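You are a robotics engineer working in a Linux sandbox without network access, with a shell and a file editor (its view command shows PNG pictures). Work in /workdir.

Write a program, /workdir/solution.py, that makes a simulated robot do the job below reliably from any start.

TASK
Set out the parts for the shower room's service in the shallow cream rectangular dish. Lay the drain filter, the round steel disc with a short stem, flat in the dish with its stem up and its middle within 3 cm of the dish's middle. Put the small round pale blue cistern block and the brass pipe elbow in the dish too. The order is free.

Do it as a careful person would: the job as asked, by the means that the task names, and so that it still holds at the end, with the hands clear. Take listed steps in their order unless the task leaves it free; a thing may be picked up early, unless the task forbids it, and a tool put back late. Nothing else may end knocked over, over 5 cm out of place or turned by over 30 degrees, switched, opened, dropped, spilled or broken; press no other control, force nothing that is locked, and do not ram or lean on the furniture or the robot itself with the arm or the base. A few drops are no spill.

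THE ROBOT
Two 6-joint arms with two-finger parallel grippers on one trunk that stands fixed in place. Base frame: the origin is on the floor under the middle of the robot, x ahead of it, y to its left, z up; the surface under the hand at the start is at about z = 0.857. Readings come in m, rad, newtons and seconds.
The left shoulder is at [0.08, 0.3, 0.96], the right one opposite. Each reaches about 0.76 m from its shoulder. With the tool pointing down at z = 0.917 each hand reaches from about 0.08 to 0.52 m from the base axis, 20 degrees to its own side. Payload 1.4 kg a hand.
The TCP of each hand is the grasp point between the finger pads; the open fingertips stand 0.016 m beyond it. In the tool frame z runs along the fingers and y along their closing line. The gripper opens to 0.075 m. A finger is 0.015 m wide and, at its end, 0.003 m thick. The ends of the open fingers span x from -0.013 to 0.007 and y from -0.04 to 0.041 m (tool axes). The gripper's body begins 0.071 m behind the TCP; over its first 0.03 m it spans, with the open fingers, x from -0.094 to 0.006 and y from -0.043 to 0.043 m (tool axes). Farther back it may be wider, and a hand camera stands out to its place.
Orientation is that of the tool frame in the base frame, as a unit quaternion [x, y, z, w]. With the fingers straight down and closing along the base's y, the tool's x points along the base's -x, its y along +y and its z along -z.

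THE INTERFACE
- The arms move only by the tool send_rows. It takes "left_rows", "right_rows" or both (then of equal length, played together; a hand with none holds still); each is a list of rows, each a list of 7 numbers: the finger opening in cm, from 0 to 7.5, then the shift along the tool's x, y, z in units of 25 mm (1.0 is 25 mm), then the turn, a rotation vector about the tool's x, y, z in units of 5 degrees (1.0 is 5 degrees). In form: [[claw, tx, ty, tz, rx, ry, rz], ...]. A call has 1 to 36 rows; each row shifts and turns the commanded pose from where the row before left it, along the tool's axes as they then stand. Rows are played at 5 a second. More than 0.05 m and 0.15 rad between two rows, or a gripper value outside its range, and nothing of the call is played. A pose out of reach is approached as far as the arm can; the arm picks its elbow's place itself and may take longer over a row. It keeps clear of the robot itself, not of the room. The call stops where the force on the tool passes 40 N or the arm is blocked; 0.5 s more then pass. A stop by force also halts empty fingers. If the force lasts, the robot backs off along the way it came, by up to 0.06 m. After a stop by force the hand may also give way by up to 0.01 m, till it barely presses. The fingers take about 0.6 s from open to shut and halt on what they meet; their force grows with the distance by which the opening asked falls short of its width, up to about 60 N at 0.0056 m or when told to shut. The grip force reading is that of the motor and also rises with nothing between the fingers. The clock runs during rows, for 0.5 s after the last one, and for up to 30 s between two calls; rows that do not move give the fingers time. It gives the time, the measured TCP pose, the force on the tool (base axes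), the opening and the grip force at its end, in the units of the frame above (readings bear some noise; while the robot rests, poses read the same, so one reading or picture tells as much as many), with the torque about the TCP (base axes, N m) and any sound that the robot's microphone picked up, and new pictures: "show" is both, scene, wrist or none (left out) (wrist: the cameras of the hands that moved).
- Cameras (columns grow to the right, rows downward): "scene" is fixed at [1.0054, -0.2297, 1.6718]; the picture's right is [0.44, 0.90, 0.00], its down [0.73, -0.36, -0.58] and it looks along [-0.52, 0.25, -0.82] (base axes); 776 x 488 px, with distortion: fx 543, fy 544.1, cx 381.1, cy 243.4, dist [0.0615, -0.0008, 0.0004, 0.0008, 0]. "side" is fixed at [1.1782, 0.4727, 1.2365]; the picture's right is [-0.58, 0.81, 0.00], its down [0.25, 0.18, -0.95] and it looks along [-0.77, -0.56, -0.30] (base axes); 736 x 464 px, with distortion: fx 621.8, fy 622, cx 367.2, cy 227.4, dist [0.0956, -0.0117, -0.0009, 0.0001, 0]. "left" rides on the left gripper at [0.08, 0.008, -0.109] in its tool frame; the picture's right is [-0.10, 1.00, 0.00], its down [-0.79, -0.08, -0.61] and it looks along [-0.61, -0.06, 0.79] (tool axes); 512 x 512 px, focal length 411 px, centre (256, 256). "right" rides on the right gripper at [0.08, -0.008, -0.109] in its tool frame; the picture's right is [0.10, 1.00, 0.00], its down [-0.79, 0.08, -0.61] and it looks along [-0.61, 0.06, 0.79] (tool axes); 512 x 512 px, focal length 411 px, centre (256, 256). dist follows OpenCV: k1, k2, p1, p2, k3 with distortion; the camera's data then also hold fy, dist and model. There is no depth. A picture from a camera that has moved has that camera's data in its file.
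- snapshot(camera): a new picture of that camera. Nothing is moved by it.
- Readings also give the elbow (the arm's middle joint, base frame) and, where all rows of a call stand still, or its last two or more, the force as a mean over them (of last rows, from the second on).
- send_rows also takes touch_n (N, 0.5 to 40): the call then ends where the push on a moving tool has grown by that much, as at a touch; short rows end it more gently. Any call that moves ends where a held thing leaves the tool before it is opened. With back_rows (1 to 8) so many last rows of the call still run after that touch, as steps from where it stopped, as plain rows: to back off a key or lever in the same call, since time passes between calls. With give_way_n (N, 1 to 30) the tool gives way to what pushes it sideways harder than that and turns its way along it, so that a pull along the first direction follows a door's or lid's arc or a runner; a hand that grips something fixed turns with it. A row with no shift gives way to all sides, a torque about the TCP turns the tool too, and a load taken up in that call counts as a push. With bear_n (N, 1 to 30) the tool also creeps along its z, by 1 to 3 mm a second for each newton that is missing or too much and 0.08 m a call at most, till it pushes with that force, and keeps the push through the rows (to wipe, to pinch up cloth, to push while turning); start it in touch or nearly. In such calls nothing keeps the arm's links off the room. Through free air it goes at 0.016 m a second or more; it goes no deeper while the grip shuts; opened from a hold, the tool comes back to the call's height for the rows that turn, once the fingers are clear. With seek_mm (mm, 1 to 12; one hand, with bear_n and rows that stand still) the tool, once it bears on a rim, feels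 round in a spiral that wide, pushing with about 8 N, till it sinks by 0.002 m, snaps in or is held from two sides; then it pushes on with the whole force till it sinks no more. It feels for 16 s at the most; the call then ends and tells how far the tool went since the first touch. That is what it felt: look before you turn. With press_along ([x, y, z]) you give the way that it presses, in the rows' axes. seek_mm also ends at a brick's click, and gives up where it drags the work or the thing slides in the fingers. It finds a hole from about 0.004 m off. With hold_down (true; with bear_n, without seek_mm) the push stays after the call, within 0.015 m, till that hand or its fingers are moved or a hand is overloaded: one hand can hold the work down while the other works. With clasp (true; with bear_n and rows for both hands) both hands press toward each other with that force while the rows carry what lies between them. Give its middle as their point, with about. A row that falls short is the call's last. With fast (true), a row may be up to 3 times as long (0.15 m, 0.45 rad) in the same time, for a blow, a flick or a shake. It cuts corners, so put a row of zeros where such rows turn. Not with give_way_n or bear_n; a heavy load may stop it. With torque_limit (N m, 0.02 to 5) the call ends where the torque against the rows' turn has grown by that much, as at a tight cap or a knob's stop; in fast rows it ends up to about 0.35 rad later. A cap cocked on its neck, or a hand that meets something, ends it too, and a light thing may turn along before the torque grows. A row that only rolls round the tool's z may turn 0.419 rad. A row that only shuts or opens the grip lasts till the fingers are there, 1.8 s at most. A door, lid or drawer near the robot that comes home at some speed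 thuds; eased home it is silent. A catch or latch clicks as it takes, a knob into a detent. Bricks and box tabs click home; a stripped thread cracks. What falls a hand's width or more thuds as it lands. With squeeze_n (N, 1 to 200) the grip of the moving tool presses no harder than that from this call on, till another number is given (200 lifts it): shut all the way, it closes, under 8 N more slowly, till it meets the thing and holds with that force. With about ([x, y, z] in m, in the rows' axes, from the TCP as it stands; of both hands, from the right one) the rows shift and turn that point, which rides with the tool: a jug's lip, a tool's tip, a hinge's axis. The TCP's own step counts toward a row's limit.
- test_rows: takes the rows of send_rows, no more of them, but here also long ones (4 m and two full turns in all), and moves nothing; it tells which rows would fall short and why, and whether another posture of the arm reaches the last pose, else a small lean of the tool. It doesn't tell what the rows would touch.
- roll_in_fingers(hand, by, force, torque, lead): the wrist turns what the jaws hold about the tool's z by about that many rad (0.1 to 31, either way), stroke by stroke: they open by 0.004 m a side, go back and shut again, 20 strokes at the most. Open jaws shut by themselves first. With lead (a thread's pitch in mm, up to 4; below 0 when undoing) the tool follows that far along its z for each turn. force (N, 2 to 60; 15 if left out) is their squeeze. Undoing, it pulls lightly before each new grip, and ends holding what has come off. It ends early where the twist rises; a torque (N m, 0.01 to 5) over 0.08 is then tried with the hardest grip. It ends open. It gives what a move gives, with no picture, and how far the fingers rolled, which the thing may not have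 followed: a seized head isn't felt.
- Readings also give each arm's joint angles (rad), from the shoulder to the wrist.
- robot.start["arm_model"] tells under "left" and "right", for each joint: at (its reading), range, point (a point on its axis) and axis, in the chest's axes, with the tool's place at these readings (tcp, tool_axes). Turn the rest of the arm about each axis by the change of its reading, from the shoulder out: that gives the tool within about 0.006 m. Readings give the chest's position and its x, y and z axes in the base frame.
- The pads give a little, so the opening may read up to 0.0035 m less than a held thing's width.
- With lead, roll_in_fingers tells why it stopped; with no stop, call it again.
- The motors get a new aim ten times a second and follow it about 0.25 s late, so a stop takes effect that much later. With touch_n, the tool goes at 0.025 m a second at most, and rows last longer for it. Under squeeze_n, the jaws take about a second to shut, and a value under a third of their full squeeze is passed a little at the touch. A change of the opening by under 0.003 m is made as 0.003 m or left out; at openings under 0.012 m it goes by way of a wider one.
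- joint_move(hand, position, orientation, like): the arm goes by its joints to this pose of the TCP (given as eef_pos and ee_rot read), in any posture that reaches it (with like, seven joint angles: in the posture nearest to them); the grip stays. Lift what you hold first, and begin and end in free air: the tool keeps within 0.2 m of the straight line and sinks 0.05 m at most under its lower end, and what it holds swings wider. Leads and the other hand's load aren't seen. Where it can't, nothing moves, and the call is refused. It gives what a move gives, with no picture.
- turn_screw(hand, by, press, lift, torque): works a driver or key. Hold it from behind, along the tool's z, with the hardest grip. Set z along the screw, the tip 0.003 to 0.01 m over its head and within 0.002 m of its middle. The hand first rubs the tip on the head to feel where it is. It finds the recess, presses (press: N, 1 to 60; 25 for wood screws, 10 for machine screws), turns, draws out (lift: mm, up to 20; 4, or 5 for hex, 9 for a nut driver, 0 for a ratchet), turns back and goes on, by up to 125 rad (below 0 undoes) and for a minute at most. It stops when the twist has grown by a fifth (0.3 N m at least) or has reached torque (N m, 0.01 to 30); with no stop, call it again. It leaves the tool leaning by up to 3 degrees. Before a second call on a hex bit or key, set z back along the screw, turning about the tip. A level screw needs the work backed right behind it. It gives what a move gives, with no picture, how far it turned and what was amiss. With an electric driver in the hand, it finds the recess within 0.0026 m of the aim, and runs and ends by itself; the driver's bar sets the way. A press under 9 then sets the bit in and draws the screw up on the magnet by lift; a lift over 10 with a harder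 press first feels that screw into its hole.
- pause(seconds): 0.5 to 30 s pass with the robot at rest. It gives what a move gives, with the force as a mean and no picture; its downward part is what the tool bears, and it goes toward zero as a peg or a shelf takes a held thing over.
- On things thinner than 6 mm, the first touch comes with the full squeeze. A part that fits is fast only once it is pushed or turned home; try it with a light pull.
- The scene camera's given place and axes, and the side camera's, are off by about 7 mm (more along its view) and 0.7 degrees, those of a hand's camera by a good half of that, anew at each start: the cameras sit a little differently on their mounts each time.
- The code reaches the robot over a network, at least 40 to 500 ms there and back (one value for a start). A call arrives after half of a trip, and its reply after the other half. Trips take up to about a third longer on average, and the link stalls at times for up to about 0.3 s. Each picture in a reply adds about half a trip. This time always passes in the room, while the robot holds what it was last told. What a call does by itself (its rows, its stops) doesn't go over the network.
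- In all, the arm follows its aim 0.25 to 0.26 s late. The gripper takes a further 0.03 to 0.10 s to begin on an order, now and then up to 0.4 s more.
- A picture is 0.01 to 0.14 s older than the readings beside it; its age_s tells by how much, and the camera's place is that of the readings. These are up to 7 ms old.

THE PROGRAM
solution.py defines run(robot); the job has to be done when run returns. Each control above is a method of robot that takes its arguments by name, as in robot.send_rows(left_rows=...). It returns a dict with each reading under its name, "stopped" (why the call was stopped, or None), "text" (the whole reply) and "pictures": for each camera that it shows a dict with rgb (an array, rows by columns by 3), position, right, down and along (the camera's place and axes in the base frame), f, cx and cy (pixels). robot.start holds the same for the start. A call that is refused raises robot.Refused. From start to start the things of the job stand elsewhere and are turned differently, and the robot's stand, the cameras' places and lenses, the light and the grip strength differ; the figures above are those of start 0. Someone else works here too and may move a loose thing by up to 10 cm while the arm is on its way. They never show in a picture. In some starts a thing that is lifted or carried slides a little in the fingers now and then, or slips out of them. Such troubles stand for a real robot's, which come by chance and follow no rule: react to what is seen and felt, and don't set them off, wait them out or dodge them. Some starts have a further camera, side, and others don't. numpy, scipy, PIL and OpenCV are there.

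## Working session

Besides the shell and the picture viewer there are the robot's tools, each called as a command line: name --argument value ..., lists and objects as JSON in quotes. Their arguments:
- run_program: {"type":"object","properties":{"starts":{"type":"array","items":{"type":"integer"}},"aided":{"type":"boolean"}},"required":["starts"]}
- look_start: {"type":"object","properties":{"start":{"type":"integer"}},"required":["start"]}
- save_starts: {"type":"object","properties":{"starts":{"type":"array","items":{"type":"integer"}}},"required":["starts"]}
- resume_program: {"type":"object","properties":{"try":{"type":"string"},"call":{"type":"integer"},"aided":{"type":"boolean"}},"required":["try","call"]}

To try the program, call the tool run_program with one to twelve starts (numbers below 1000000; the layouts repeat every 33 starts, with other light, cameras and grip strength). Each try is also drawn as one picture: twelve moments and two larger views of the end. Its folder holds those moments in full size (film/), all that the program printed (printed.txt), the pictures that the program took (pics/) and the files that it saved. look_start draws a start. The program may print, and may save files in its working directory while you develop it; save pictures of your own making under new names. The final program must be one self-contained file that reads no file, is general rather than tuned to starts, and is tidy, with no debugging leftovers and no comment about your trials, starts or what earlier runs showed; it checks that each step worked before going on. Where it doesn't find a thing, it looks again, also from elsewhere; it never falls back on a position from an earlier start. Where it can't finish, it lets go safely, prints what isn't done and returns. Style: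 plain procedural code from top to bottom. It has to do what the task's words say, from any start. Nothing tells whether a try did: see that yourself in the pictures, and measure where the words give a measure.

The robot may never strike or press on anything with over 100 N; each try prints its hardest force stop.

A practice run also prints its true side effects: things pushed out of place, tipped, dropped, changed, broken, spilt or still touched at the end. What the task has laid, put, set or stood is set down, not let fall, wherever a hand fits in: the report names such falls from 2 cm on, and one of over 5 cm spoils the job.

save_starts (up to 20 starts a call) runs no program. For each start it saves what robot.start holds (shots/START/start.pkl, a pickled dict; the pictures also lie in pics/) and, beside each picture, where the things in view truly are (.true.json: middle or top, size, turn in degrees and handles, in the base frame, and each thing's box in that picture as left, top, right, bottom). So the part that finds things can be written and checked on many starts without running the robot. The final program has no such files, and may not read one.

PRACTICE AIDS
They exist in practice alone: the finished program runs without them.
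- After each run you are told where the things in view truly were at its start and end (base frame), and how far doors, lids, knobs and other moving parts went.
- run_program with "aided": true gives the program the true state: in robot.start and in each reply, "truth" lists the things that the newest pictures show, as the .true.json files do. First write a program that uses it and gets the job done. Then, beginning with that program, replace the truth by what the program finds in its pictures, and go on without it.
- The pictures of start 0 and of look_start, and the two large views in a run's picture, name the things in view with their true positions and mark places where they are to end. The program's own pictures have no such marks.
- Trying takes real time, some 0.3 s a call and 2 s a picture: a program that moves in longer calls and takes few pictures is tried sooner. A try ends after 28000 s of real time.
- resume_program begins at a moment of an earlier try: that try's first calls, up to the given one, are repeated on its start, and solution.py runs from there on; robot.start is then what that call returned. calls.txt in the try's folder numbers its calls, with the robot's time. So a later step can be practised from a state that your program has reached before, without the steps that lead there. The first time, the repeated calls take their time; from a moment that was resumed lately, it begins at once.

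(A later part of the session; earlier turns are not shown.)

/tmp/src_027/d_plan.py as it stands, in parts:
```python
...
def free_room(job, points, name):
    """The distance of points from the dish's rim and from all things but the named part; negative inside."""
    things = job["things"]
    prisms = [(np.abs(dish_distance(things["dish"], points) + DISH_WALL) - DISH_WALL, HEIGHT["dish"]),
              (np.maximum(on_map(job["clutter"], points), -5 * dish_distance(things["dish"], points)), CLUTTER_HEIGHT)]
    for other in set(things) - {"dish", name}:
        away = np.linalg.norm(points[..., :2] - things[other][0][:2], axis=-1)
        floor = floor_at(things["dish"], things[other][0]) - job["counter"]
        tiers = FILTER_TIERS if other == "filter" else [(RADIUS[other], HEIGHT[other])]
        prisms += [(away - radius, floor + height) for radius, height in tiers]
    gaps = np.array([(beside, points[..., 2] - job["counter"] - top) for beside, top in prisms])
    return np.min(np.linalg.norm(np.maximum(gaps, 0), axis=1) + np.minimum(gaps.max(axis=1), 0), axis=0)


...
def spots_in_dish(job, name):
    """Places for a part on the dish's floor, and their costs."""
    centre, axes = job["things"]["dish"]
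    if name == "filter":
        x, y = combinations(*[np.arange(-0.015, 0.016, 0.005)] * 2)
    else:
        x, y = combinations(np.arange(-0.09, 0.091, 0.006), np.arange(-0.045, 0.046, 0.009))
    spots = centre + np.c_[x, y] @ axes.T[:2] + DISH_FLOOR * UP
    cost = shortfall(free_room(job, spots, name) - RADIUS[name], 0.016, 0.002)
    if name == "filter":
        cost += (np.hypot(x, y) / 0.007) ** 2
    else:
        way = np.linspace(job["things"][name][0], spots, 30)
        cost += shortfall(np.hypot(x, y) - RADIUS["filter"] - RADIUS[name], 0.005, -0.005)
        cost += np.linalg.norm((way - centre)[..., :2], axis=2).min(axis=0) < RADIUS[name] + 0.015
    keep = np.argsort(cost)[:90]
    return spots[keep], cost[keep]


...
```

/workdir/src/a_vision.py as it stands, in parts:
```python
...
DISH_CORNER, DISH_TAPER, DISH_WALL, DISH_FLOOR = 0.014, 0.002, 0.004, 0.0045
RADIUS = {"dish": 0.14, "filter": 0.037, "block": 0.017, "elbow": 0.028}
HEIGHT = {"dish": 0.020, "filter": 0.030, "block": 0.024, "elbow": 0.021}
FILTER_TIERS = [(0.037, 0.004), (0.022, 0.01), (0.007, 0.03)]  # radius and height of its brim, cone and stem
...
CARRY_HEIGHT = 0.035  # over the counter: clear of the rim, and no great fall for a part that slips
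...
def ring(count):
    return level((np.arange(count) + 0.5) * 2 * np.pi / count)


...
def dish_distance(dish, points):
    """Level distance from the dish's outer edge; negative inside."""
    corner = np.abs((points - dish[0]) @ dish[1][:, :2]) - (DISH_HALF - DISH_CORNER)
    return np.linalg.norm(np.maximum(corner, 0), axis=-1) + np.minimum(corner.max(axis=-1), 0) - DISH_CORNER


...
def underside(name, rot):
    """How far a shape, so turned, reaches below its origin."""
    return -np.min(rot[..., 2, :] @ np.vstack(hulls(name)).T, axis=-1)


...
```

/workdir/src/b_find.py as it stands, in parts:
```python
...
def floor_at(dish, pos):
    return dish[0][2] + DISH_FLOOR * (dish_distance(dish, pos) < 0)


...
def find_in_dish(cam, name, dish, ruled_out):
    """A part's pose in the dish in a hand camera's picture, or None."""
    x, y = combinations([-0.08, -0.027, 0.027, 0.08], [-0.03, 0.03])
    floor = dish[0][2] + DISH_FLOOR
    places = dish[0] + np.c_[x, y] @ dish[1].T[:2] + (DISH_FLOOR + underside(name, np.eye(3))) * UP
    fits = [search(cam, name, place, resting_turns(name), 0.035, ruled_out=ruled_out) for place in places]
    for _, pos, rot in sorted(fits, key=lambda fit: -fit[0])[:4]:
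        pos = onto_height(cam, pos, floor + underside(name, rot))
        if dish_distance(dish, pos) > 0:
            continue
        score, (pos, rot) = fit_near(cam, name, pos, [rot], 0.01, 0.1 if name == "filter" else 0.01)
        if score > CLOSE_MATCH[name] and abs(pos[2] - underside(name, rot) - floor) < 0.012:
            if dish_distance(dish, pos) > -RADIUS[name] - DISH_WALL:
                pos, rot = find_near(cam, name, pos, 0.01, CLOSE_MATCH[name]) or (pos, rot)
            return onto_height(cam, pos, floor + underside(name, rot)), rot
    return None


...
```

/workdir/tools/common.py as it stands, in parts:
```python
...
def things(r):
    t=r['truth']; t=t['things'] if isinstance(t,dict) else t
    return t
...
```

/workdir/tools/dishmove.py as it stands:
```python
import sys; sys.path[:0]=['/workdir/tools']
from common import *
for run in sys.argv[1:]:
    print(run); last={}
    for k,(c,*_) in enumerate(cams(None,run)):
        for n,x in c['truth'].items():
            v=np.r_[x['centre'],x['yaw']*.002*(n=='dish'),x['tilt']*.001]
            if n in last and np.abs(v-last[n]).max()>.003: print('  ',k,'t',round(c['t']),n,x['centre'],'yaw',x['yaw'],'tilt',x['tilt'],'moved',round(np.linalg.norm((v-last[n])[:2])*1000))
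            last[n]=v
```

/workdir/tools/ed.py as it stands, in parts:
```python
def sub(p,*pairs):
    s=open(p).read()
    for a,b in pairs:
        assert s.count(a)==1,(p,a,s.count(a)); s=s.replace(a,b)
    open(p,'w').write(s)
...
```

View /workdir/runs/028_start15/film.png

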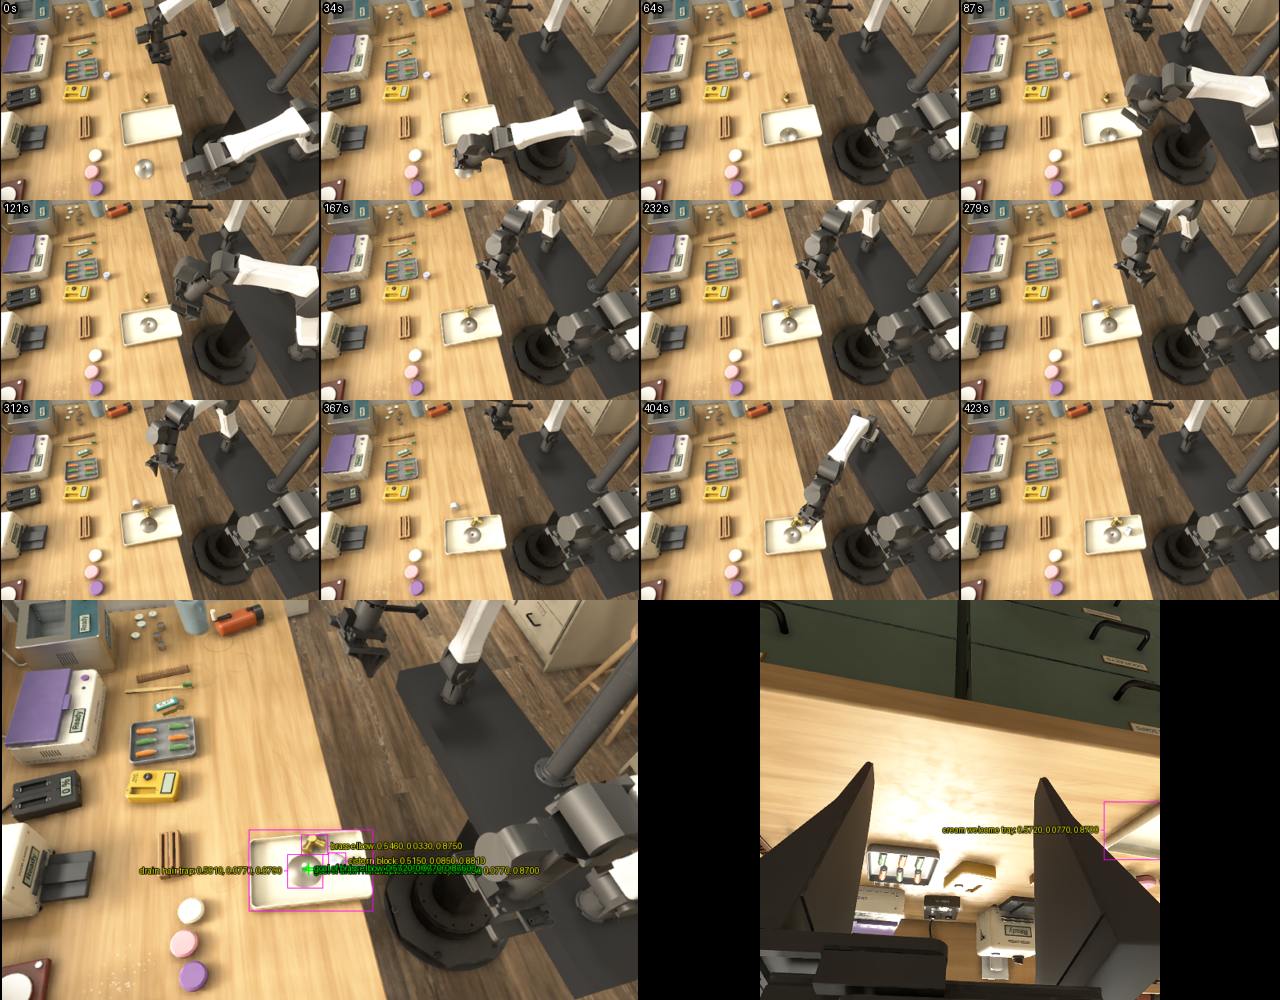

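```bash
cd /workdir && awk '$1>=312 && $1<=367' runs/028_start15/log.txt | cut -c1-170; python3 tools/dishmove.py runs/028_start15 runs/028_start13; grep -n -e ' 34[0-9]\.' runs/028_start15/calls.txt | cut -c1-250; ls runs/028_start15/pics | tail -40; python3 tools/dishmove.py runs/*_start15 | grep -e dish -e runs
```

```text
312  dishcheck [0. 0. 0.] 0.78 0.83
312   see 138 dish [0.58  0.026 0.864] 0.62
312  dish right shift [-2.2  4.   1. ] twist [-1.7  2.2  0.9]
312   see 139 elbow [ 0.572 -0.011  0.887] 0.5
312   see 140 elbow [ 0.573 -0.01   0.885] 0.5
312   see 141 elbow [ 0.57  -0.015  0.887] 0.71
312   see 142 filter [0.585 0.034 0.87 ] 0.66
312  lies filter [-6.7  1.3  4.6] tilt 0.2
312  lies elbow [ 4.1 54.  23. ] tilt 25.5
327   see 143 block [ 0.608 -0.076  0.887] 0.64
327  grasp right block cost 1.3 az 56.0 tilt 52.0 hi 0.0 sh 0.0 open 0.069 grip 16 spare 0.022
332    move right [ 0.603 -0.099  0.936] [-0.7  0.4  1. ] [0. 0. 0.]
332   see 144 block [ 0.612 -0.069  0.874] 0.74
332  follow block [  3.7   6.7 -13.3] 
335    move right [ 0.611 -0.073  0.911] [-0.3  1.2  2.6] [ 0.2 -0.1 -0.4]
336    move right [ 0.611 -0.073  0.893] [ 0.2 -0.6 -3. ] [ 0.3 -0.5 -1.3]
338    move right [ 0.611 -0.073  0.883] [-1.4  0.6  0.1] [ 0.2 -0.3 -0.2]
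340  closed 0.0332 26.0
342    move right [ 0.61  -0.072  0.918] [ 0.1 -1.2 -0.1] [ 0.7 -0.5 -0.3]
342  release right block cost 0.2 spot [0.066 0.    0.004] swing 0.0 nod 0.0 spare 0.129
347    move right [0.507 0.04  0.936] [-1.  -1.  -5.6] [ 0.7 -0.1 -0.2]
348    move right [0.507 0.04  0.936] [-0.8 -1.5 -5.2] [1.1 0.3 1.7]
349    move right [0.507 0.04  0.936] [-0.9 -0.  -2.5] [1.4 0.8 3.5]
349  dishcheck [-4. 48.  0.] 0.7 0.18
358    down [ 2.8  4.4 17.9] [-2.5, -1.0, 2.5]
359    down [ 4.   4.3 18.4] [7.5, -0.1, 3.5]
360    down [ 4.4  4.3 18.1] [4.9, 1.0, 4.3]
367   see 145 block [ 0.62 -0.07  0.88] 0.64
367  grasp left block cost 0.6 az 16.0 tilt 52.0 hi 0.0 sh 0.0 open 0.068 grip 11 spare 0.02
367  release left block cost 0.0 spot [-0.078  0.018  0.004] swing 0.0 nod 0.0 spare 0.062
367  grasp right block cost 0.0 az 0.0 tilt 40.0 hi 0.0 sh 0.0 open 0.068 grip 9 spare 0.043
367  release right block cost 0.0 spot [ 0.066 -0.027  0.004] swing 0.0 nod 0.0 spare 0.032
367 fetch block right
runs/028_start15
   6 t 46 filter [0.594, 0.07, 0.888] yaw 27.0 tilt 15 moved 137
   66 t 121 filter [0.583, 0.028, 0.879] yaw 54.0 tilt 0 moved 43
   74 t 167 elbow [0.564, -0.024, 0.884] yaw -84.0 tilt 26 moved 82
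   96 t 231 block [0.608, -0.085, 0.877] yaw -5.0 tilt 90 moved 221
   145 t 367 filter [0.581, 0.077, 0.879] yaw 49.0 tilt 0 moved 49
   145 t 367 block [0.62, -0.072, 0.877] yaw -11.0 tilt 90 moved 18
   145 t 367 dish [0.572, 0.077, 0.87] yaw 170.0 tilt 0 moved 47
   145 t 367 elbow [0.546, 0.033, 0.875] yaw -133.0 tilt 0 moved 60
   151 t 414 block [0.515, 0.085, 0.881] yaw 43.0 tilt 90 moved 189
runs/028_start13
   6 t 50 filter [0.579, 0.079, 0.877] yaw -13.0 tilt 18 moved 209
   42 t 124 filter [0.567, -0.023, 0.871] yaw -24.0 tilt 0 moved 103
   51 t 183 elbow [0.598, -0.104, 0.871] yaw 79.0 tilt 103 moved 212
   62 t 255 filter [0.568, -0.016, 0.871] yaw -22.0 tilt 0 moved 7
   62 t 255 dish [0.57, -0.019, 0.862] yaw 178.0 tilt 0 moved 8
   62 t 255 elbow [0.662, -0.032, 0.869] yaw 54.0 tilt 148 moved 96
   76 t 319 block [0.628, -0.064, 0.873] yaw 179.0 tilt 90 moved 150
146:146 340.1 s send_rows
147:147 342.2 s send_rows
148:148 346.7 s send_rows
149:149 347.8 s send_rows
150:150 348.8 s send_rows
151:151 348.9 s snapshot
150_scene.json
150_scene.png
152_right.json
152_right.png
153_scene.json
153_scene.png
155_scene.json
155_scene.png
157_right.json
157_right.png
158_scene.json
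158_scene.png
160_right.json
160_right.png
161_scene.json
161_scene.png
163_right.json
163_right.png
166_right.json
166_right.png
175_scene.json
175_scene.png
186_scene.json
186_scene.png
188_right.json
188_right.png
189_scene.json
189_scene.png
191_right.json
191_right.png
193_right.json
193_right.png
203_scene.json
203_scene.png
211_right.json
211_right.png
212_scene.json
212_scene.png
214_scene.json
214_scene.png
runs/004_start15Traceback (most recent call last):
  File "/workdir/tools/dishmove.py", line 5, in <module>
    for k,(c,*_) in enumerate(cams(None,run)):
                              ~~~~^^^^^^^^^^
  File "/workdir/tools/common.py", line 39, in cams
    for c,name,pos,rot,score in pickle.load(open(f'{run}/cams.pkl','rb')):
                                            ~~~~^^^^^^^^^^^^^^^^^^^^^^^^
FileNotFoundError: [Errno 2] No such file or directory: 'runs/004_start15/cams.pkl'
```

```bash
cd /workdir && sed -n 138,160p runs/028_start15/calls.txt; python3 - <<'E'
import cv2,numpy as np,json
r='/workdir/runs/028_start15/pics/'
a=[cv2.resize(cv2.imread(r+f'{k}_scene.png')[200:400,260:460],(512,512),interpolation=cv2.INTER_CUBIC) for k in(161,175,186)]
b=[cv2.imread(r+f'{k}_right.png') for k in (160,163,166)]
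cv2.imwrite('/workdir/view/a.png',np.vstack([np.hstack(a),np.hstack(b)]))
E
```

```text
138 312.2 s snapshot
139 326.7 s send_rows
140 326.8 s snapshot
141 332.4 s send_rows
142 332.5 s snapshot
143 335.1 s send_rows
144 336.5 s send_rows
145 337.5 s send_rows
146 340.1 s send_rows
147 342.2 s send_rows
148 346.7 s send_rows
149 347.8 s send_rows
150 348.8 s send_rows
151 348.9 s snapshot
152 354.7 s send_rows
153 356.5 s send_rows
154 357.6 s send_rows
155 358.6 s send_rows
156 359.6 s send_rows
157 360.4 s send_rows
158 361.9 s send_rows
159 363.3 s send_rows
160 367.3 s send_rows
```

View /workdir/view/a.png

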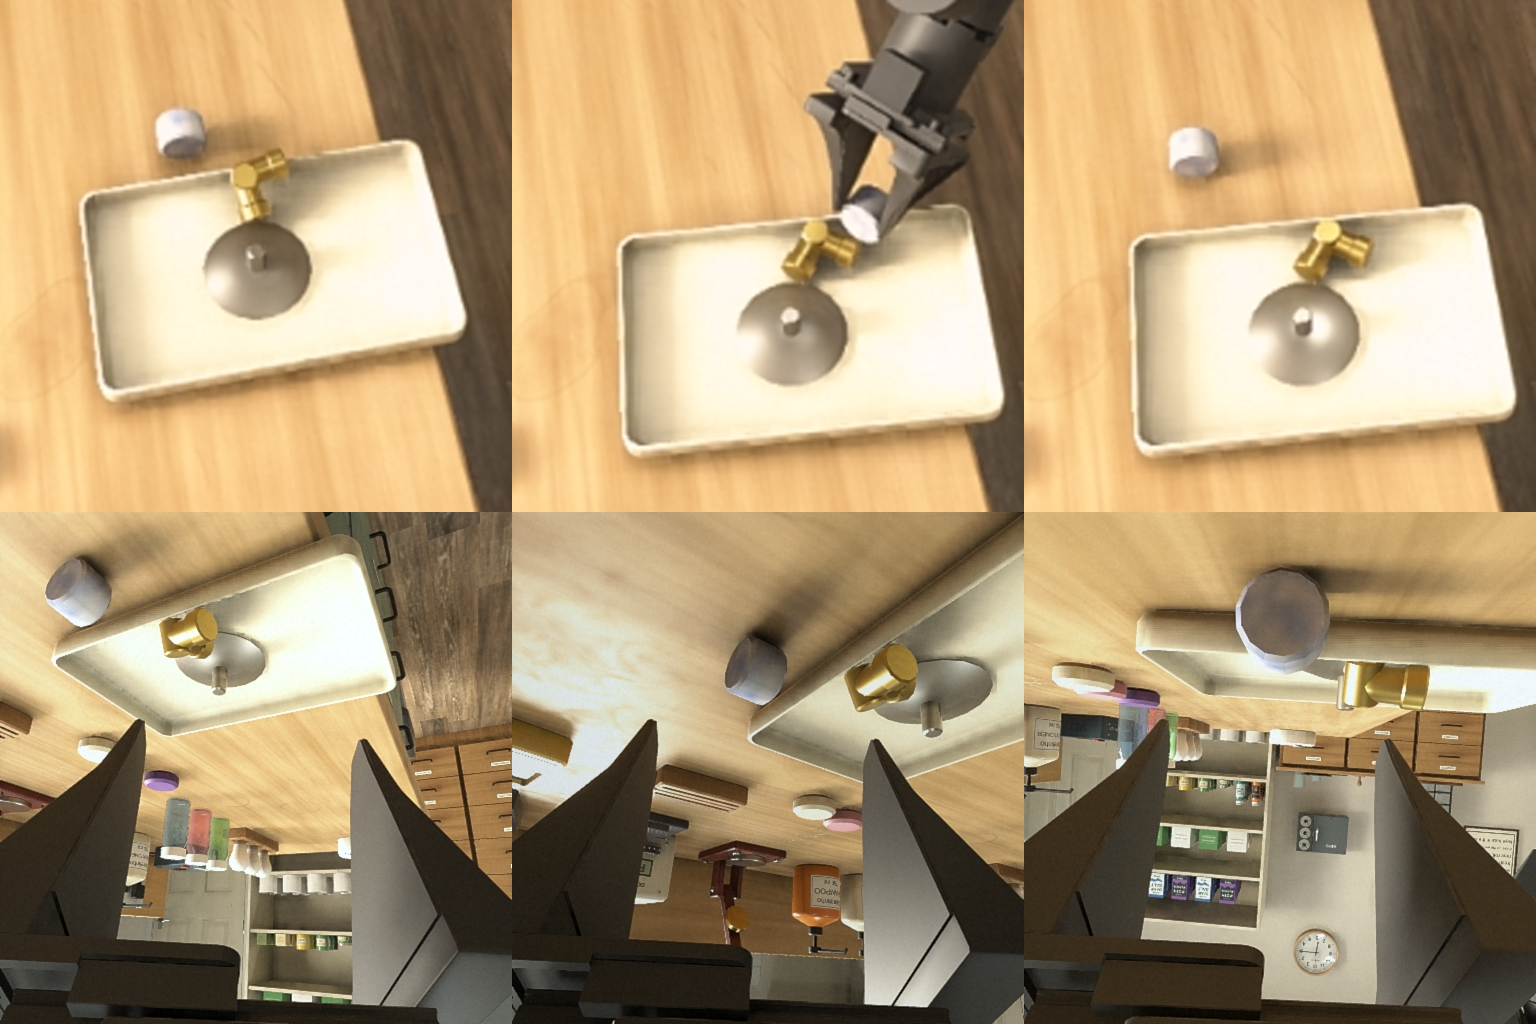

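```bash
cd /workdir && python3 - <<'E'
import sys; sys.path.insert(0,'tools')
from ed import *
sub('src/b_find.py',
('''            if dish_distance(dish, pos) > -RADIUS[name] - DISH_WALL:
''','''            if dish_distance(dish, pos) > -RADIUS[name] - 0.016:
'''))
sub('src/d_plan.py',
('''        away = np.linalg.norm(points[..., :2] - things[other][0][:2], axis=-1)
        floor = floor_at(things["dish"], things[other][0]) - job["counter"]
        tiers = FILTER_TIERS if other == "filter" else [(RADIUS[other], HEIGHT[other])]
''','''        pos, rot = things[other]
        away = np.linalg.norm(points[..., :2] - pos[:2], axis=-1)
        floor, tall = floor_at(things["dish"], pos) - job["counter"], underside(other, rot) + underside(other, -rot)
        tiers = FILTER_TIERS if other == "filter" else [(RADIUS[other], tall)]
'''),
('''    """Places for a part on the dish's floor, and their costs."""
''','''    """Places for a part on the dish's floor, and their costs for lack of room there and on the way."""
'''),
('''        way = np.linspace(job["things"][name][0], spots, 30)
''',''),
('''        cost += np.linalg.norm((way - centre)[..., :2], axis=2).min(axis=0) < RADIUS[name] + 0.015
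''','''    way = np.linspace(job["things"][name][0], spots, 25)[:, :, None] + (RADIUS[name] + 0.005) * ring(16)
    way[..., 2] = job["counter"] + CARRY_HEIGHT
    cost += free_room(job, way, name).min(axis=(0, 2)) < 0.004
'''))
E
python3 tools/build.py
```

```text
1372 lines
unused: set()
```

run_program --starts '[99,112,114,115,116,117,118,119,120,121,18,137]' --aided true

```text
start 99: the program ran to its end; ended at 220 s after 99 calls; force stops 0; side effects: none; picture: runs/029_start99/film.png
truly, at the start (base frame, m): drain hair trap middle [0.662, 0.261, 0.876], turned -14.0 degrees; cream welcome tray top [0.623, 0.015, 0.865], turned 81.0 degrees; cistern block middle [0.736, -0.2, 0.873], turned -92.0 degrees; cream welcome tray middle [0.623, 0.015, 0.871], turned 81.0 degrees; brass elbow middle [0.494, -0.264, 0.872], turned 107.0 degrees; sewing things drawer middle [0.608, -0.553, 0.685], slid to 0.0 (shut 0.0, open 0.304); rechargeable cell middle [0.775, -0.366, 0.872], turned -100.0 degrees; rechargeable cell middle [0.779, -0.329, 0.872], turned -99.0 degrees; rechargeable cell middle [0.782, -0.298, 0.872], turned -98.0 degrees; cell tray middle [0.818, -0.334, 0.87], turned -97.0 degrees; flat key middle [0.79, -0.449, 0.864], turned 103.0 degrees; spare soaps drawer middle [0.675, 0.025, 0.685], slid to 0.0 (shut 0.0, open 0.304); plain soap round middle [0.834, 0.238, 0.87], turned 83.0 degrees; wind-up torch middle [0.538, -0.725, 0.883], turned -77.0 degrees
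truly, at the end (base frame, m): drain hair trap middle [0.621, 0.013, 0.88], turned -31.0 degrees; cream welcome tray top [0.624, 0.015, 0.865], turned 81.0 degrees; cistern block middle [0.577, -0.052, 0.877], turned -103.0 degrees; cream welcome tray middle [0.624, 0.015, 0.871], turned 81.0 degrees; brass elbow middle [0.637, -0.068, 0.876], turned 143.0 degrees
truly, parts that move: sewing things drawer slides from 0 (shut) to 304 (open) mm: 0 at the start, 0 to 0 on the way, 0 at the end; spare soaps drawer slides from 0 (shut) to 304 (open) mm: 0 at the start, 0 to 0 on the way, 0 at the end; cell test key slides from 0 (shut) to 3 (open) mm: -0 at the start, -0 to -0 on the way, -0 at the end; door keys drawer slides from 0 (shut) to 304 (open) mm: 0 at the start, 0 to 0 on the way, 0 at the end

start 112: the program ran to its end; ended at 202 s after 85 calls; force stops 0; side effects: none; picture: runs/029_start112/film.png
truly, at the start (base frame, m): drain hair trap middle [0.601, 0.287, 0.88], turned 16.0 degrees; cream welcome tray top [0.57, -0.027, 0.869], turned 176.0 degrees; cistern block middle [0.72, -0.182, 0.877], turned 112.0 degrees; cream welcome tray middle [0.57, -0.027, 0.875], turned 176.0 degrees; brass elbow middle [0.644, -0.311, 0.876], turned 94.0 degrees; rechargeable cell middle [0.768, -0.341, 0.875], turned -97.0 degrees; rechargeable cell middle [0.771, -0.309, 0.875], turned -97.0 degrees; rechargeable cell middle [0.764, -0.378, 0.875], turned -99.0 degrees; sewing things drawer middle [0.602, -0.569, 0.689], slid to 0.0 (shut 0.0, open 0.304); cell tray middle [0.807, -0.344, 0.874], turned -95.0 degrees; plain soap round middle [0.809, 0.228, 0.874], turned 85.0 degrees; flat key middle [0.781, -0.46, 0.868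], turned 105.0 degrees; spare soaps drawer middle [0.655, 0.011, 0.689], slid to 0.0 (shut 0.0, open 0.304); plain soap round middle [0.818, 0.167, 0.874], turned 85.0 degrees; plain soap round middle [0.798, 0.108, 0.874], turned 85.0 degrees; rechargeable cell middle [0.845, -0.349, 0.875], turned -92.0 degrees
truly, at the end (base frame, m): drain hair trap middle [0.567, -0.028, 0.884], turned -15.0 degrees; cream welcome tray top [0.57, -0.027, 0.869], turned 176.0 degrees; cistern block middle [0.498, -0.039, 0.881], turned 132.0 degrees; cream welcome tray middle [0.57, -0.027, 0.875], turned 176.0 degrees; brass elbow middle [0.643, -0.048, 0.88], turned 102.0 degrees
truly, parts that move: sewing things drawer slides from 0 (shut) to 304 (open) mm: 0 at the start, 0 to 0 on the way, 0 at the end; spare soaps drawer slides from 0 (shut) to 304 (open) mm: 0 at the start, 0 to 0 on the way, 0 at the end; cell test key slides from 0 (shut) to 3 (open) mm: -0 at the start, -0 to -0 on the way, -0 at the end; door keys drawer slides from 0 (shut) to 304 (open) mm: 0 at the start, 0 to 0 on the way, 0 at the end

start 114: the program ran to its end; ended at 182 s after 91 calls; force stops 0; side effects: none; picture: runs/029_start114/film.png
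truly, at the start (base frame, m): drain hair trap middle [0.646, 0.197, 0.88], turned 43.0 degrees; cream welcome tray top [0.575, 0.03, 0.869], turned 174.0 degrees; cistern block middle [0.707, -0.283, 0.877], turned 29.0 degrees; cream welcome tray middle [0.575, 0.03, 0.875], turned 174.0 degrees; brass elbow middle [0.555, -0.106, 0.876], turned -55.0 degrees; rechargeable cell middle [0.785, -0.321, 0.875], turned -97.0 degrees; rechargeable cell middle [0.782, -0.353, 0.875], turned -97.0 degrees; rechargeable cell middle [0.779, -0.389, 0.875], turned -99.0 degrees; sewing things drawer middle [0.616, -0.58, 0.689], slid to 0.0 (shut 0.0, open 0.304); cell tray middle [0.821, -0.356, 0.874], turned -95.0 degrees; plain soap round middle [0.825, 0.216, 0.874], turned 85.0 degrees; flat key middle [0.795, -0.472, 0.868], turned 105.0 degrees; spare soaps drawer middle [0.671, 0.0, 0.689], slid to 0.0 (shut 0.0, open 0.304)
truly, at the end (base frame, m): drain hair trap middle [0.578, 0.028, 0.884], turned 26.0 degrees; cream welcome tray top [0.576, 0.03, 0.869], turned 174.0 degrees; cistern block middle [0.653, 0.0, 0.881], turned 56.0 degrees; cream welcome tray middle [0.576, 0.03, 0.875], turned 174.0 degrees; brass elbow middle [0.508, 0.006, 0.88], turned -60.0 degrees
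truly, parts that move: sewing things drawer slides from 0 (shut) to 304 (open) mm: 0 at the start, 0 to 0 on the way, 0 at the end; spare soaps drawer slides from 0 (shut) to 304 (open) mm: 0 at the start, 0 to 0 on the way, 0 at the end; cell test key slides from 0 (shut) to 3 (open) mm: -0 at the start, -0 to -0 on the way, -0 at the end; door keys drawer slides from 0 (shut) to 304 (open) mm: 0 at the start, 0 to 0 on the way, 0 at the end

start 115: the program ran to its end; ended at 206 s after 87 calls; force stops 0; side effects: none; picture: runs/029_start115/film.png
truly, at the start (base frame, m): drain hair trap middle [0.545, 0.311, 0.873], turned -179.0 degrees; cream welcome tray top [0.623, 0.082, 0.862], turned 84.0 degrees; cistern block middle [0.711, -0.123, 0.87], turned -77.0 degrees; cream welcome tray middle [0.623, 0.082, 0.868], turned 84.0 degrees; brass elbow middle [0.629, -0.093, 0.869], turned -146.0 degrees; sewing things drawer middle [0.648, -0.463, 0.682], slid to 0.0 (shut 0.0, open 0.304); rechargeable cell middle [0.789, -0.256, 0.869], turned -93.0 degrees; rechargeable cell middle [0.789, -0.219, 0.869], turned -91.0 degrees; rechargeable cell middle [0.789, -0.187, 0.869], turned -91.0 degrees; spare cells drawer middle [0.634, 0.701, 0.682], slid to 0.0 (shut 0.0, open 0.304); torch crank middle [0.659, -0.62, 0.914], turned to -0.0 degrees (shut -1000000.0, open 1000000.0); flat key middle [0.815, -0.336, 0.861], turned 111.0 degrees; cell tray middle [0.828, -0.219, 0.867], turned -89.0 degrees; bamboo toothbrush middle [0.84, -0.408, 0.866], turned 87.0 degrees
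truly, at the end (base frame, m): drain hair trap middle [0.625, 0.088, 0.877], turned 159.0 degrees; cream welcome tray top [0.623, 0.082, 0.862], turned 84.0 degrees; cistern block middle [0.653, 0.01, 0.874], turned -75.0 degrees; cream welcome tray middle [0.623, 0.082, 0.868], turned 84.0 degrees; brass elbow middle [0.593, 0.017, 0.873], turned -176.0 degrees
truly, parts that move: sewing things drawer slides from 0 (shut) to 304 (open) mm: 0 at the start, 0 to 0 on the way, 0 at the end; spare cells drawer slides from 0 (shut) to 304 (open) mm: 0 at the start, 0 to 0 on the way, 0 at the end; torch crank turns from -1e+06 (shut) to 1e+06 (open) degrees: -0 at the start, -0 to -0 on the way, -0 at the end; spare soaps drawer slides from 0 (shut) to 304 (open) mm: 0 at the start, 0 to 0 on the way, 0 at the end; cell test key slides from 0 (shut) to 3 (open) mm: -0 at the start, -0 to -0 on the way, -0 at the end

start 116: the program ran to its end; ended at 179 s after 83 calls; force stops 0; side effects: none; picture: runs/029_start116/film.png
truly, at the start (base frame, m): drain hair trap middle [0.615, 0.292, 0.868], turned 108.0 degrees; cream welcome tray top [0.6, 0.087, 0.858], turned -150.0 degrees; cistern block middle [0.721, -0.154, 0.865], turned -57.0 degrees; cream welcome tray middle [0.6, 0.087, 0.863], turned -150.0 degrees; brass elbow middle [0.617, -0.275, 0.864], turned 58.0 degrees; sewing things drawer middle [0.602, -0.497, 0.678], slid to 0.0 (shut 0.0, open 0.304); rechargeable cell middle [0.768, -0.31, 0.864], turned -100.0 degrees; rechargeable cell middle [0.773, -0.273, 0.864], turned -98.0 degrees; rechargeable cell middle [0.776, -0.242, 0.864], turned -98.0 degrees; spare soaps drawer middle [0.668, 0.081, 0.677], slid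 to 0.0 (shut 0.0, open 0.304); cell tray middle [0.811, -0.277, 0.862], turned -96.0 degrees; plain soap round middle [0.826, 0.295, 0.862], turned 84.0 degrees; plain soap round middle [0.813, 0.175, 0.862], turned 84.0 degrees; plain soap round middle [0.834, 0.233, 0.862], turned 84.0 degrees
truly, at the end (base frame, m): drain hair trap middle [0.598, 0.078, 0.872], turned 88.0 degrees; cream welcome tray top [0.6, 0.087, 0.858], turned -150.0 degrees; cistern block middle [0.554, 0.02, 0.869], turned -48.0 degrees; cream welcome tray middle [0.6, 0.087, 0.863], turned -150.0 degrees; brass elbow middle [0.525, 0.078, 0.868], turned 141.0 degrees
truly, parts that move: sewing things drawer slides from 0 (shut) to 304 (open) mm: 0 at the start, 0 to 0 on the way, 0 at the end; spare soaps drawer slides from 0 (shut) to 304 (open) mm: 0 at the start, 0 to 0 on the way, 0 at the end; cell test key slides from 0 (shut) to 3 (open) mm: -0 at the start, -0 to -0 on the way, -0 at the end; door keys drawer slides from 0 (shut) to 304 (open) mm: 0 at the start, 0 to 0 on the way, 0 at the end

start 117: the program ran to its end; ended at 294 s after 130 calls; force stops 0; side effects: none; picture: runs/029_start117/film.png
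truly, at the start (base frame, m): drain hair trap middle [0.654, 0.281, 0.877], turned -145.0 degrees; cream welcome tray top [0.603, 0.062, 0.866], turned -9.0 degrees; cistern block middle [0.788, -0.029, 0.874], turned 21.0 degrees; cream welcome tray middle [0.603, 0.062, 0.872], turned -9.0 degrees; brass elbow middle [0.615, -0.131, 0.873], turned 168.0 degrees; spare soaps drawer middle [0.69, 0.115, 0.686], slid to 0.0 (shut 0.0, open 0.304); sewing things drawer middle [0.718, -0.466, 0.686], slid to 0.0 (shut 0.0, open 0.304); plain soap round middle [0.812, 0.352, 0.871], turned 93.0 degrees; plain soap round middle [0.818, 0.232, 0.871], turned 93.0 degrees; plain soap round middle [0.83, 0.292, 0.871], turned 93.0 degrees
truly, at the end (base frame, m): drain hair trap middle [0.6, 0.063, 0.881], turned -167.0 degrees; cream welcome tray top [0.603, 0.062, 0.866], turned -9.0 degrees; cistern block middle [0.523, 0.041, 0.878], turned 44.0 degrees; cream welcome tray middle [0.603, 0.062, 0.872], turned -9.0 degrees; brass elbow middle [0.536, 0.1, 0.877], turned -172.0 degrees
truly, parts that move: spare soaps drawer slides from 0 (shut) to 304 (open) mm: 0 at the start, 0 to 0 on the way, 0 at the end; sewing things drawer slides from 0 (shut) to 304 (open) mm: 0 at the start, 0 to 0 on the way, 0 at the end; cell test key slides from 0 (shut) to 3 (open) mm: -0 at the start, -0 to -0 on the way, -0 at the end; door keys drawer slides from 0 (shut) to 304 (open) mm: 0 at the start, 0 to 0 on the way, 0 at the end

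start 118: the program ran to its end; ended at 312 s after 151 calls; force stops 0; side effects: none; picture: runs/029_start118/film.png
truly, at the start (base frame, m): drain hair trap middle [0.186, 0.603, 0.882], turned -145.0 degrees; cream welcome tray top [0.411, 0.576, 0.871], turned 140.0 degrees; cistern block middle [0.606, 0.459, 0.879], turned -167.0 degrees; cream welcome tray middle [0.411, 0.576, 0.877], turned 140.0 degrees; brass elbow middle [0.457, 0.329, 0.878], turned 16.0 degrees; plain soap round middle [0.29, 0.821, 0.876], turned 140.0 degrees; plain soap round middle [0.346, 0.794, 0.876], turned 140.0 degrees; plain soap round middle [0.382, 0.744, 0.876], turned 140.0 degrees; travel bottle middle [0.238, 0.93, 0.915], turned 140.0 degrees; travel bottle cap middle [0.238, 0.93, 0.96], turned 140.0 degrees; travel bottle middle [0.185, 0.975, 0.915], turned 140.0 degrees; card stand middle [0.507, 0.69, 0.878], turned 140.0 degrees
truly, at the end (base frame, m): drain hair trap middle [0.409, 0.578, 0.886], turned -180.0 degrees; cream welcome tray top [0.411, 0.576, 0.871], turned 140.0 degrees; cistern block middle [0.441, 0.515, 0.883], turned -155.0 degrees; cream welcome tray middle [0.411, 0.576, 0.877], turned 140.0 degrees; brass elbow middle [0.369, 0.634, 0.882], turned 57.0 degrees; plain soap round middle [0.29, 0.821, 0.876], turned 140.0 degrees; plain soap round middle [0.346, 0.794, 0.876], turned 140.0 degrees; plain soap round middle [0.382, 0.744, 0.876], turned 140.0 degrees; travel bottle cap middle [0.238, 0.93, 0.96], turned 140.0 degrees; travel bottle middle [0.238, 0.93, 0.915], turned 140.0 degrees; travel bottle middle [0.185, 0.975, 0.915], turned 140.0 degrees
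truly, parts that move: cell test key slides from 0 (shut) to 3 (open) mm: -0 at the start, -0 to -0 on the way, -0 at the end

start 119: the program ran to its end; ended at 255 s after 91 calls; force stops 0; side effects: none; picture: runs/029_start119/film.png
truly, at the start (base frame, m): drain hair trap middle [0.539, 0.282, 0.884], turned 90.0 degrees; cream welcome tray top [0.596, 0.091, 0.873], turned -99.0 degrees; cistern block middle [0.732, -0.125, 0.881], turned 68.0 degrees; cream welcome tray middle [0.596, 0.091, 0.879], turned -99.0 degrees; brass elbow middle [0.617, -0.186, 0.88], turned -29.0 degrees; sewing things drawer middle [0.654, -0.5, 0.693], slid to 0.0 (shut 0.0, open 0.304); rechargeable cell middle [0.797, -0.295, 0.879], turned -94.0 degrees; spare cells drawer middle [0.651, 0.664, 0.693], slid to 0.0 (shut 0.0, open 0.304); rechargeable cell middle [0.797, -0.258, 0.879], turned -92.0 degrees; rechargeable cell middle [0.797, -0.226, 0.879], turned -91.0 degrees; alarm test key middle [0.599, 0.848, 0.905], slid to -0.0 (shut 0.0, open 0.003); wind-up torch middle [0.605, -0.679, 0.891], turned -70.0 degrees; smoke alarm middle [0.614, 0.862, 0.886], turned -100.0 degrees; flat key middle [0.822, -0.375, 0.872], turned 110.0 degrees; cell tray middle [0.836, -0.258, 0.878], turned -90.0 degrees; torch crank middle [0.663, -0.658, 0.925], turned to -0.0 degrees (shut -1000000.0, open 1000000.0)
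truly, at the end (base frame, m): drain hair trap middle [0.6, 0.094, 0.888], turned 70.0 degrees; cream welcome tray top [0.596, 0.091, 0.873], turned -99.0 degrees; cistern block middle [0.624, 0.033, 0.885], turned 65.0 degrees; cream welcome tray middle [0.596, 0.091, 0.879], turned -99.0 degrees; brass elbow middle [0.569, 0.023, 0.884], turned 42.0 degrees
truly, parts that move: sewing things drawer slides from 0 (shut) to 304 (open) mm: 0 at the start, 0 to 0 on the way, 0 at the end; spare cells drawer slides from 0 (shut) to 304 (open) mm: 0 at the start, 0 to 0 on the way, 0 at the end; alarm test key slides from 0 (shut) to 3 (open) mm: -0 at the start, -0 to -0 on the way, -0 at the end; torch crank turns from -1e+06 (shut) to 1e+06 (open) degrees: -0 at the start, -0 to -0 on the way, -0 at the end; spare soaps drawer slides from 0 (shut) to 304 (open) mm: 0 at the start, 0 to 0 on the way, 0 at the end; cell test key slides from 0 (shut) to 3 (open) mm: -0 at the start, -0 to -0 on the way, -0 at the end; door keys drawer slides from 0 (shut) to 304 (open) mm: 0 at the start, 0 to 0 on the way, 0 at the end

start 120: the program ran to its end; ended at 167 s after 83 calls; force stops 0; side effects: none; picture: runs/029_start120/film.png
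truly, at the start (base frame, m): drain hair trap middle [0.674, 0.329, 0.883], turned 1.0 degrees; cream welcome tray top [0.597, 0.001, 0.872], turned 12.0 degrees; cistern block middle [0.75, -0.257, 0.88], turned -64.0 degrees; cream welcome tray middle [0.597, 0.001, 0.878], turned 12.0 degrees; brass elbow middle [0.523, -0.221, 0.879], turned 77.0 degrees; plain soap round middle [0.802, 0.291, 0.877], turned 91.0 degrees; sewing things drawer middle [0.687, -0.524, 0.692], slid to 0.0 (shut 0.0, open 0.304); spare soaps drawer middle [0.674, 0.058, 0.692], slid to 0.0 (shut 0.0, open 0.304); rechargeable cell middle [0.826, -0.279, 0.879], turned -91.0 degrees; plain soap round middle [0.819, 0.231, 0.877], turned 91.0 degrees; rechargeable cell middle [0.826, -0.316, 0.879], turned -93.0 degrees; plain soap round middle [0.805, 0.171, 0.877], turned 91.0 degrees; rechargeable cell middle [0.825, -0.247, 0.879], turned -90.0 degrees
truly, at the end (base frame, m): drain hair trap middle [0.6, 0.009, 0.887], turned -31.0 degrees; cream welcome tray top [0.597, 0.001, 0.872], turned 12.0 degrees; cistern block middle [0.666, 0.008, 0.884], turned -22.0 degrees; cream welcome tray middle [0.597, 0.001, 0.878], turned 12.0 degrees; brass elbow middle [0.533, -0.015, 0.883], turned 112.0 degrees
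truly, parts that move: sewing things drawer slides from 0 (shut) to 304 (open) mm: 0 at the start, 0 to 0 on the way, 0 at the end; spare soaps drawer slides from 0 (shut) to 304 (open) mm: 0 at the start, 0 to 0 on the way, 0 at the end; cell test key slides from 0 (shut) to 3 (open) mm: -0 at the start, -0 to -0 on the way, -0 at the end; door keys drawer slides from 0 (shut) to 304 (open) mm: 0 at the start, 0 to 0 on the way, 0 at the end

start 121: the program ran to its end; ended at 195 s after 82 calls; force stops 0; side effects: none; picture: runs/029_start121/film.png
truly, at the start (base frame, m): drain hair trap middle [0.56, 0.208, 0.868], turned 168.0 degrees; cream welcome tray top [0.649, -0.026, 0.857], turned -91.0 degrees; cistern block middle [0.72, -0.253, 0.865], turned 24.0 degrees; cream welcome tray middle [0.649, -0.026, 0.863], turned -91.0 degrees; brass elbow middle [0.537, -0.251, 0.864], turned -59.0 degrees; plain soap round middle [0.78, 0.219, 0.862], turned 91.0 degrees; rechargeable cell middle [0.803, -0.319, 0.864], turned -90.0 degrees; rechargeable cell middle [0.804, -0.351, 0.864], turned -91.0 degrees; rechargeable cell middle [0.805, -0.388, 0.864], turned -93.0 degrees; spare cells drawer middle [0.639, 0.568, 0.677], slid to 0.0 (shut 0.0, open 0.304); plain soap round middle [0.796, 0.159, 0.862], turned 91.0 degrees; travel bottle middle [0.828, 0.33, 0.901], turned 91.0 degrees; plain soap round middle [0.783, 0.099, 0.862], turned 91.0 degrees; travel bottle cap middle [0.828, 0.33, 0.946], turned 91.0 degrees; spare soaps drawer middle [0.652, -0.014, 0.677], slid to 0.0 (shut 0.0, open 0.304); travel bottle middle [0.826, 0.4, 0.901], turned 91.0 degrees
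truly, at the end (base frame, m): drain hair trap middle [0.649, -0.028, 0.872], turned 149.0 degrees; cream welcome tray top [0.649, -0.026, 0.857], turned -91.0 degrees; cistern block middle [0.686, -0.095, 0.869], turned 21.0 degrees; cream welcome tray middle [0.649, -0.026, 0.863], turned -91.0 degrees; brass elbow middle [0.617, -0.102, 0.868], turned -53.0 degrees
truly, parts that move: spare cells drawer slides from 0 (shut) to 304 (open) mm: 0 at the start, 0 to 0 on the way, 0 at the end; spare soaps drawer slides from 0 (shut) to 304 (open) mm: 0 at the start, 0 to 0 on the way, 0 at the end; sewing things drawer slides from 0 (shut) to 304 (open) mm: 0 at the start, 0 to 0 on the way, 0 at the end; cell test key slides from 0 (shut) to 3 (open) mm: -0 at the start, -0 to -0 on the way, -0 at the end; door keys drawer slides from 0 (shut) to 304 (open) mm: 0 at the start, 0 to 0 on the way, 0 at the end

start 18: the program ran to its end; ended at 464 s after 164 calls; force stops 0; side effects: none; picture: runs/029_start18/film.png
truly, at the start (base frame, m): drain hair trap middle [0.654, 0.281, 0.875], turned -145.0 degrees; cream welcome tray top [0.603, 0.062, 0.865], turned -9.0 degrees; cistern block middle [0.788, -0.029, 0.872], turned 21.0 degrees; cream welcome tray middle [0.603, 0.062, 0.87], turned -9.0 degrees; brass elbow middle [0.615, -0.131, 0.871], turned 168.0 degrees; spare soaps drawer middle [0.69, 0.115, 0.685], slid to 0.0 (shut 0.0, open 0.304); sewing things drawer middle [0.718, -0.466, 0.685], slid to 0.0 (shut 0.0, open 0.304); plain soap round middle [0.812, 0.352, 0.869], turned 93.0 degrees; plain soap round middle [0.818, 0.232, 0.869], turned 93.0 degrees; plain soap round middle [0.83, 0.292, 0.869], turned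 93.0 degrees
truly, at the end (base frame, m): drain hair trap middle [0.601, 0.064, 0.879], turned -166.0 degrees; cream welcome tray top [0.603, 0.062, 0.865], turned -9.0 degrees; cistern block middle [0.865, 0.012, 0.872], turned 19.0 degrees; cream welcome tray middle [0.603, 0.062, 0.87], turned -9.0 degrees; brass elbow middle [0.535, 0.1, 0.875], turned -164.0 degrees
truly, parts that move: spare soaps drawer slides from 0 (shut) to 304 (open) mm: 0 at the start, 0 to 0 on the way, 0 at the end; sewing things drawer slides from 0 (shut) to 304 (open) mm: 0 at the start, 0 to 0 on the way, 0 at the end; door keys drawer slides from 0 (shut) to 304 (open) mm: 0 at the start, 0 to 0 on the way, 0 at the end; cell test key slides from 0 (shut) to 3 (open) mm: -0 at the start, -0 to -0 on the way, -0 at the end
Not done: the block wasn't seen lying in the dish as asked.

start 137: the program ran to its end; ended at 217 s after 99 calls; force stops 0; side effects: none; picture: runs/029_start137/film.png
truly, at the start (base frame, m): drain hair trap middle [0.709, 0.294, 0.876], turned 29.0 degrees; cream welcome tray top [0.605, -0.024, 0.866], turned 11.0 degrees; cistern block middle [0.698, -0.253, 0.873], turned 65.0 degrees; cream welcome tray middle [0.605, -0.024, 0.871], turned 11.0 degrees; brass elbow middle [0.552, -0.342, 0.872], turned 74.0 degrees; rechargeable cell middle [0.764, -0.363, 0.872], turned -101.0 degrees; rechargeable cell middle [0.769, -0.326, 0.872], turned -99.0 degrees; sewing things drawer middle [0.597, -0.549, 0.686], slid to 0.0 (shut 0.0, open 0.304); rechargeable cell middle [0.773, -0.295, 0.872], turned -98.0 degrees; cell tray middle [0.808, -0.331, 0.87], turned -97.0 degrees; flat key middle [0.779, -0.446, 0.865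], turned 103.0 degrees; spare soaps drawer middle [0.667, 0.029, 0.685], slid to 0.0 (shut 0.0, open 0.304); plain soap round middle [0.826, 0.241, 0.87], turned 83.0 degrees; torch switch middle [0.494, -0.729, 0.906], slid to -0.0 (shut 0.0, open 0.003); wind-up torch middle [0.527, -0.721, 0.884], turned -77.0 degrees; bamboo toothbrush middle [0.795, -0.521, 0.869], turned 79.0 degrees
truly, at the end (base frame, m): drain hair trap middle [0.607, -0.019, 0.88], turned -20.0 degrees; cream welcome tray top [0.605, -0.024, 0.866], turned 11.0 degrees; cistern block middle [0.677, -0.031, 0.877], turned 112.0 degrees; cream welcome tray middle [0.605, -0.024, 0.871], turned 11.0 degrees; brass elbow middle [0.541, -0.054, 0.876], turned 101.0 degrees
truly, parts that move: sewing things drawer slides from 0 (shut) to 304 (open) mm: 0 at the start, 0 to 0 on the way, 0 at the end; spare soaps drawer slides from 0 (shut) to 304 (open) mm: 0 at the start, 0 to 0 on the way, 0 at the end; torch switch slides from 0 (shut) to 3 (open) mm: -0 at the start, -0 to -0 on the way, -0 at the end; torch crank turns from -1e+06 (shut) to 1e+06 (open) degrees: -0 at the start, -0 to -0 on the way, -0 at the end; cell test key slides from 0 (shut) to 3 (open) mm: -0 at the start, -0 to -0 on the way, -0 at the end
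```

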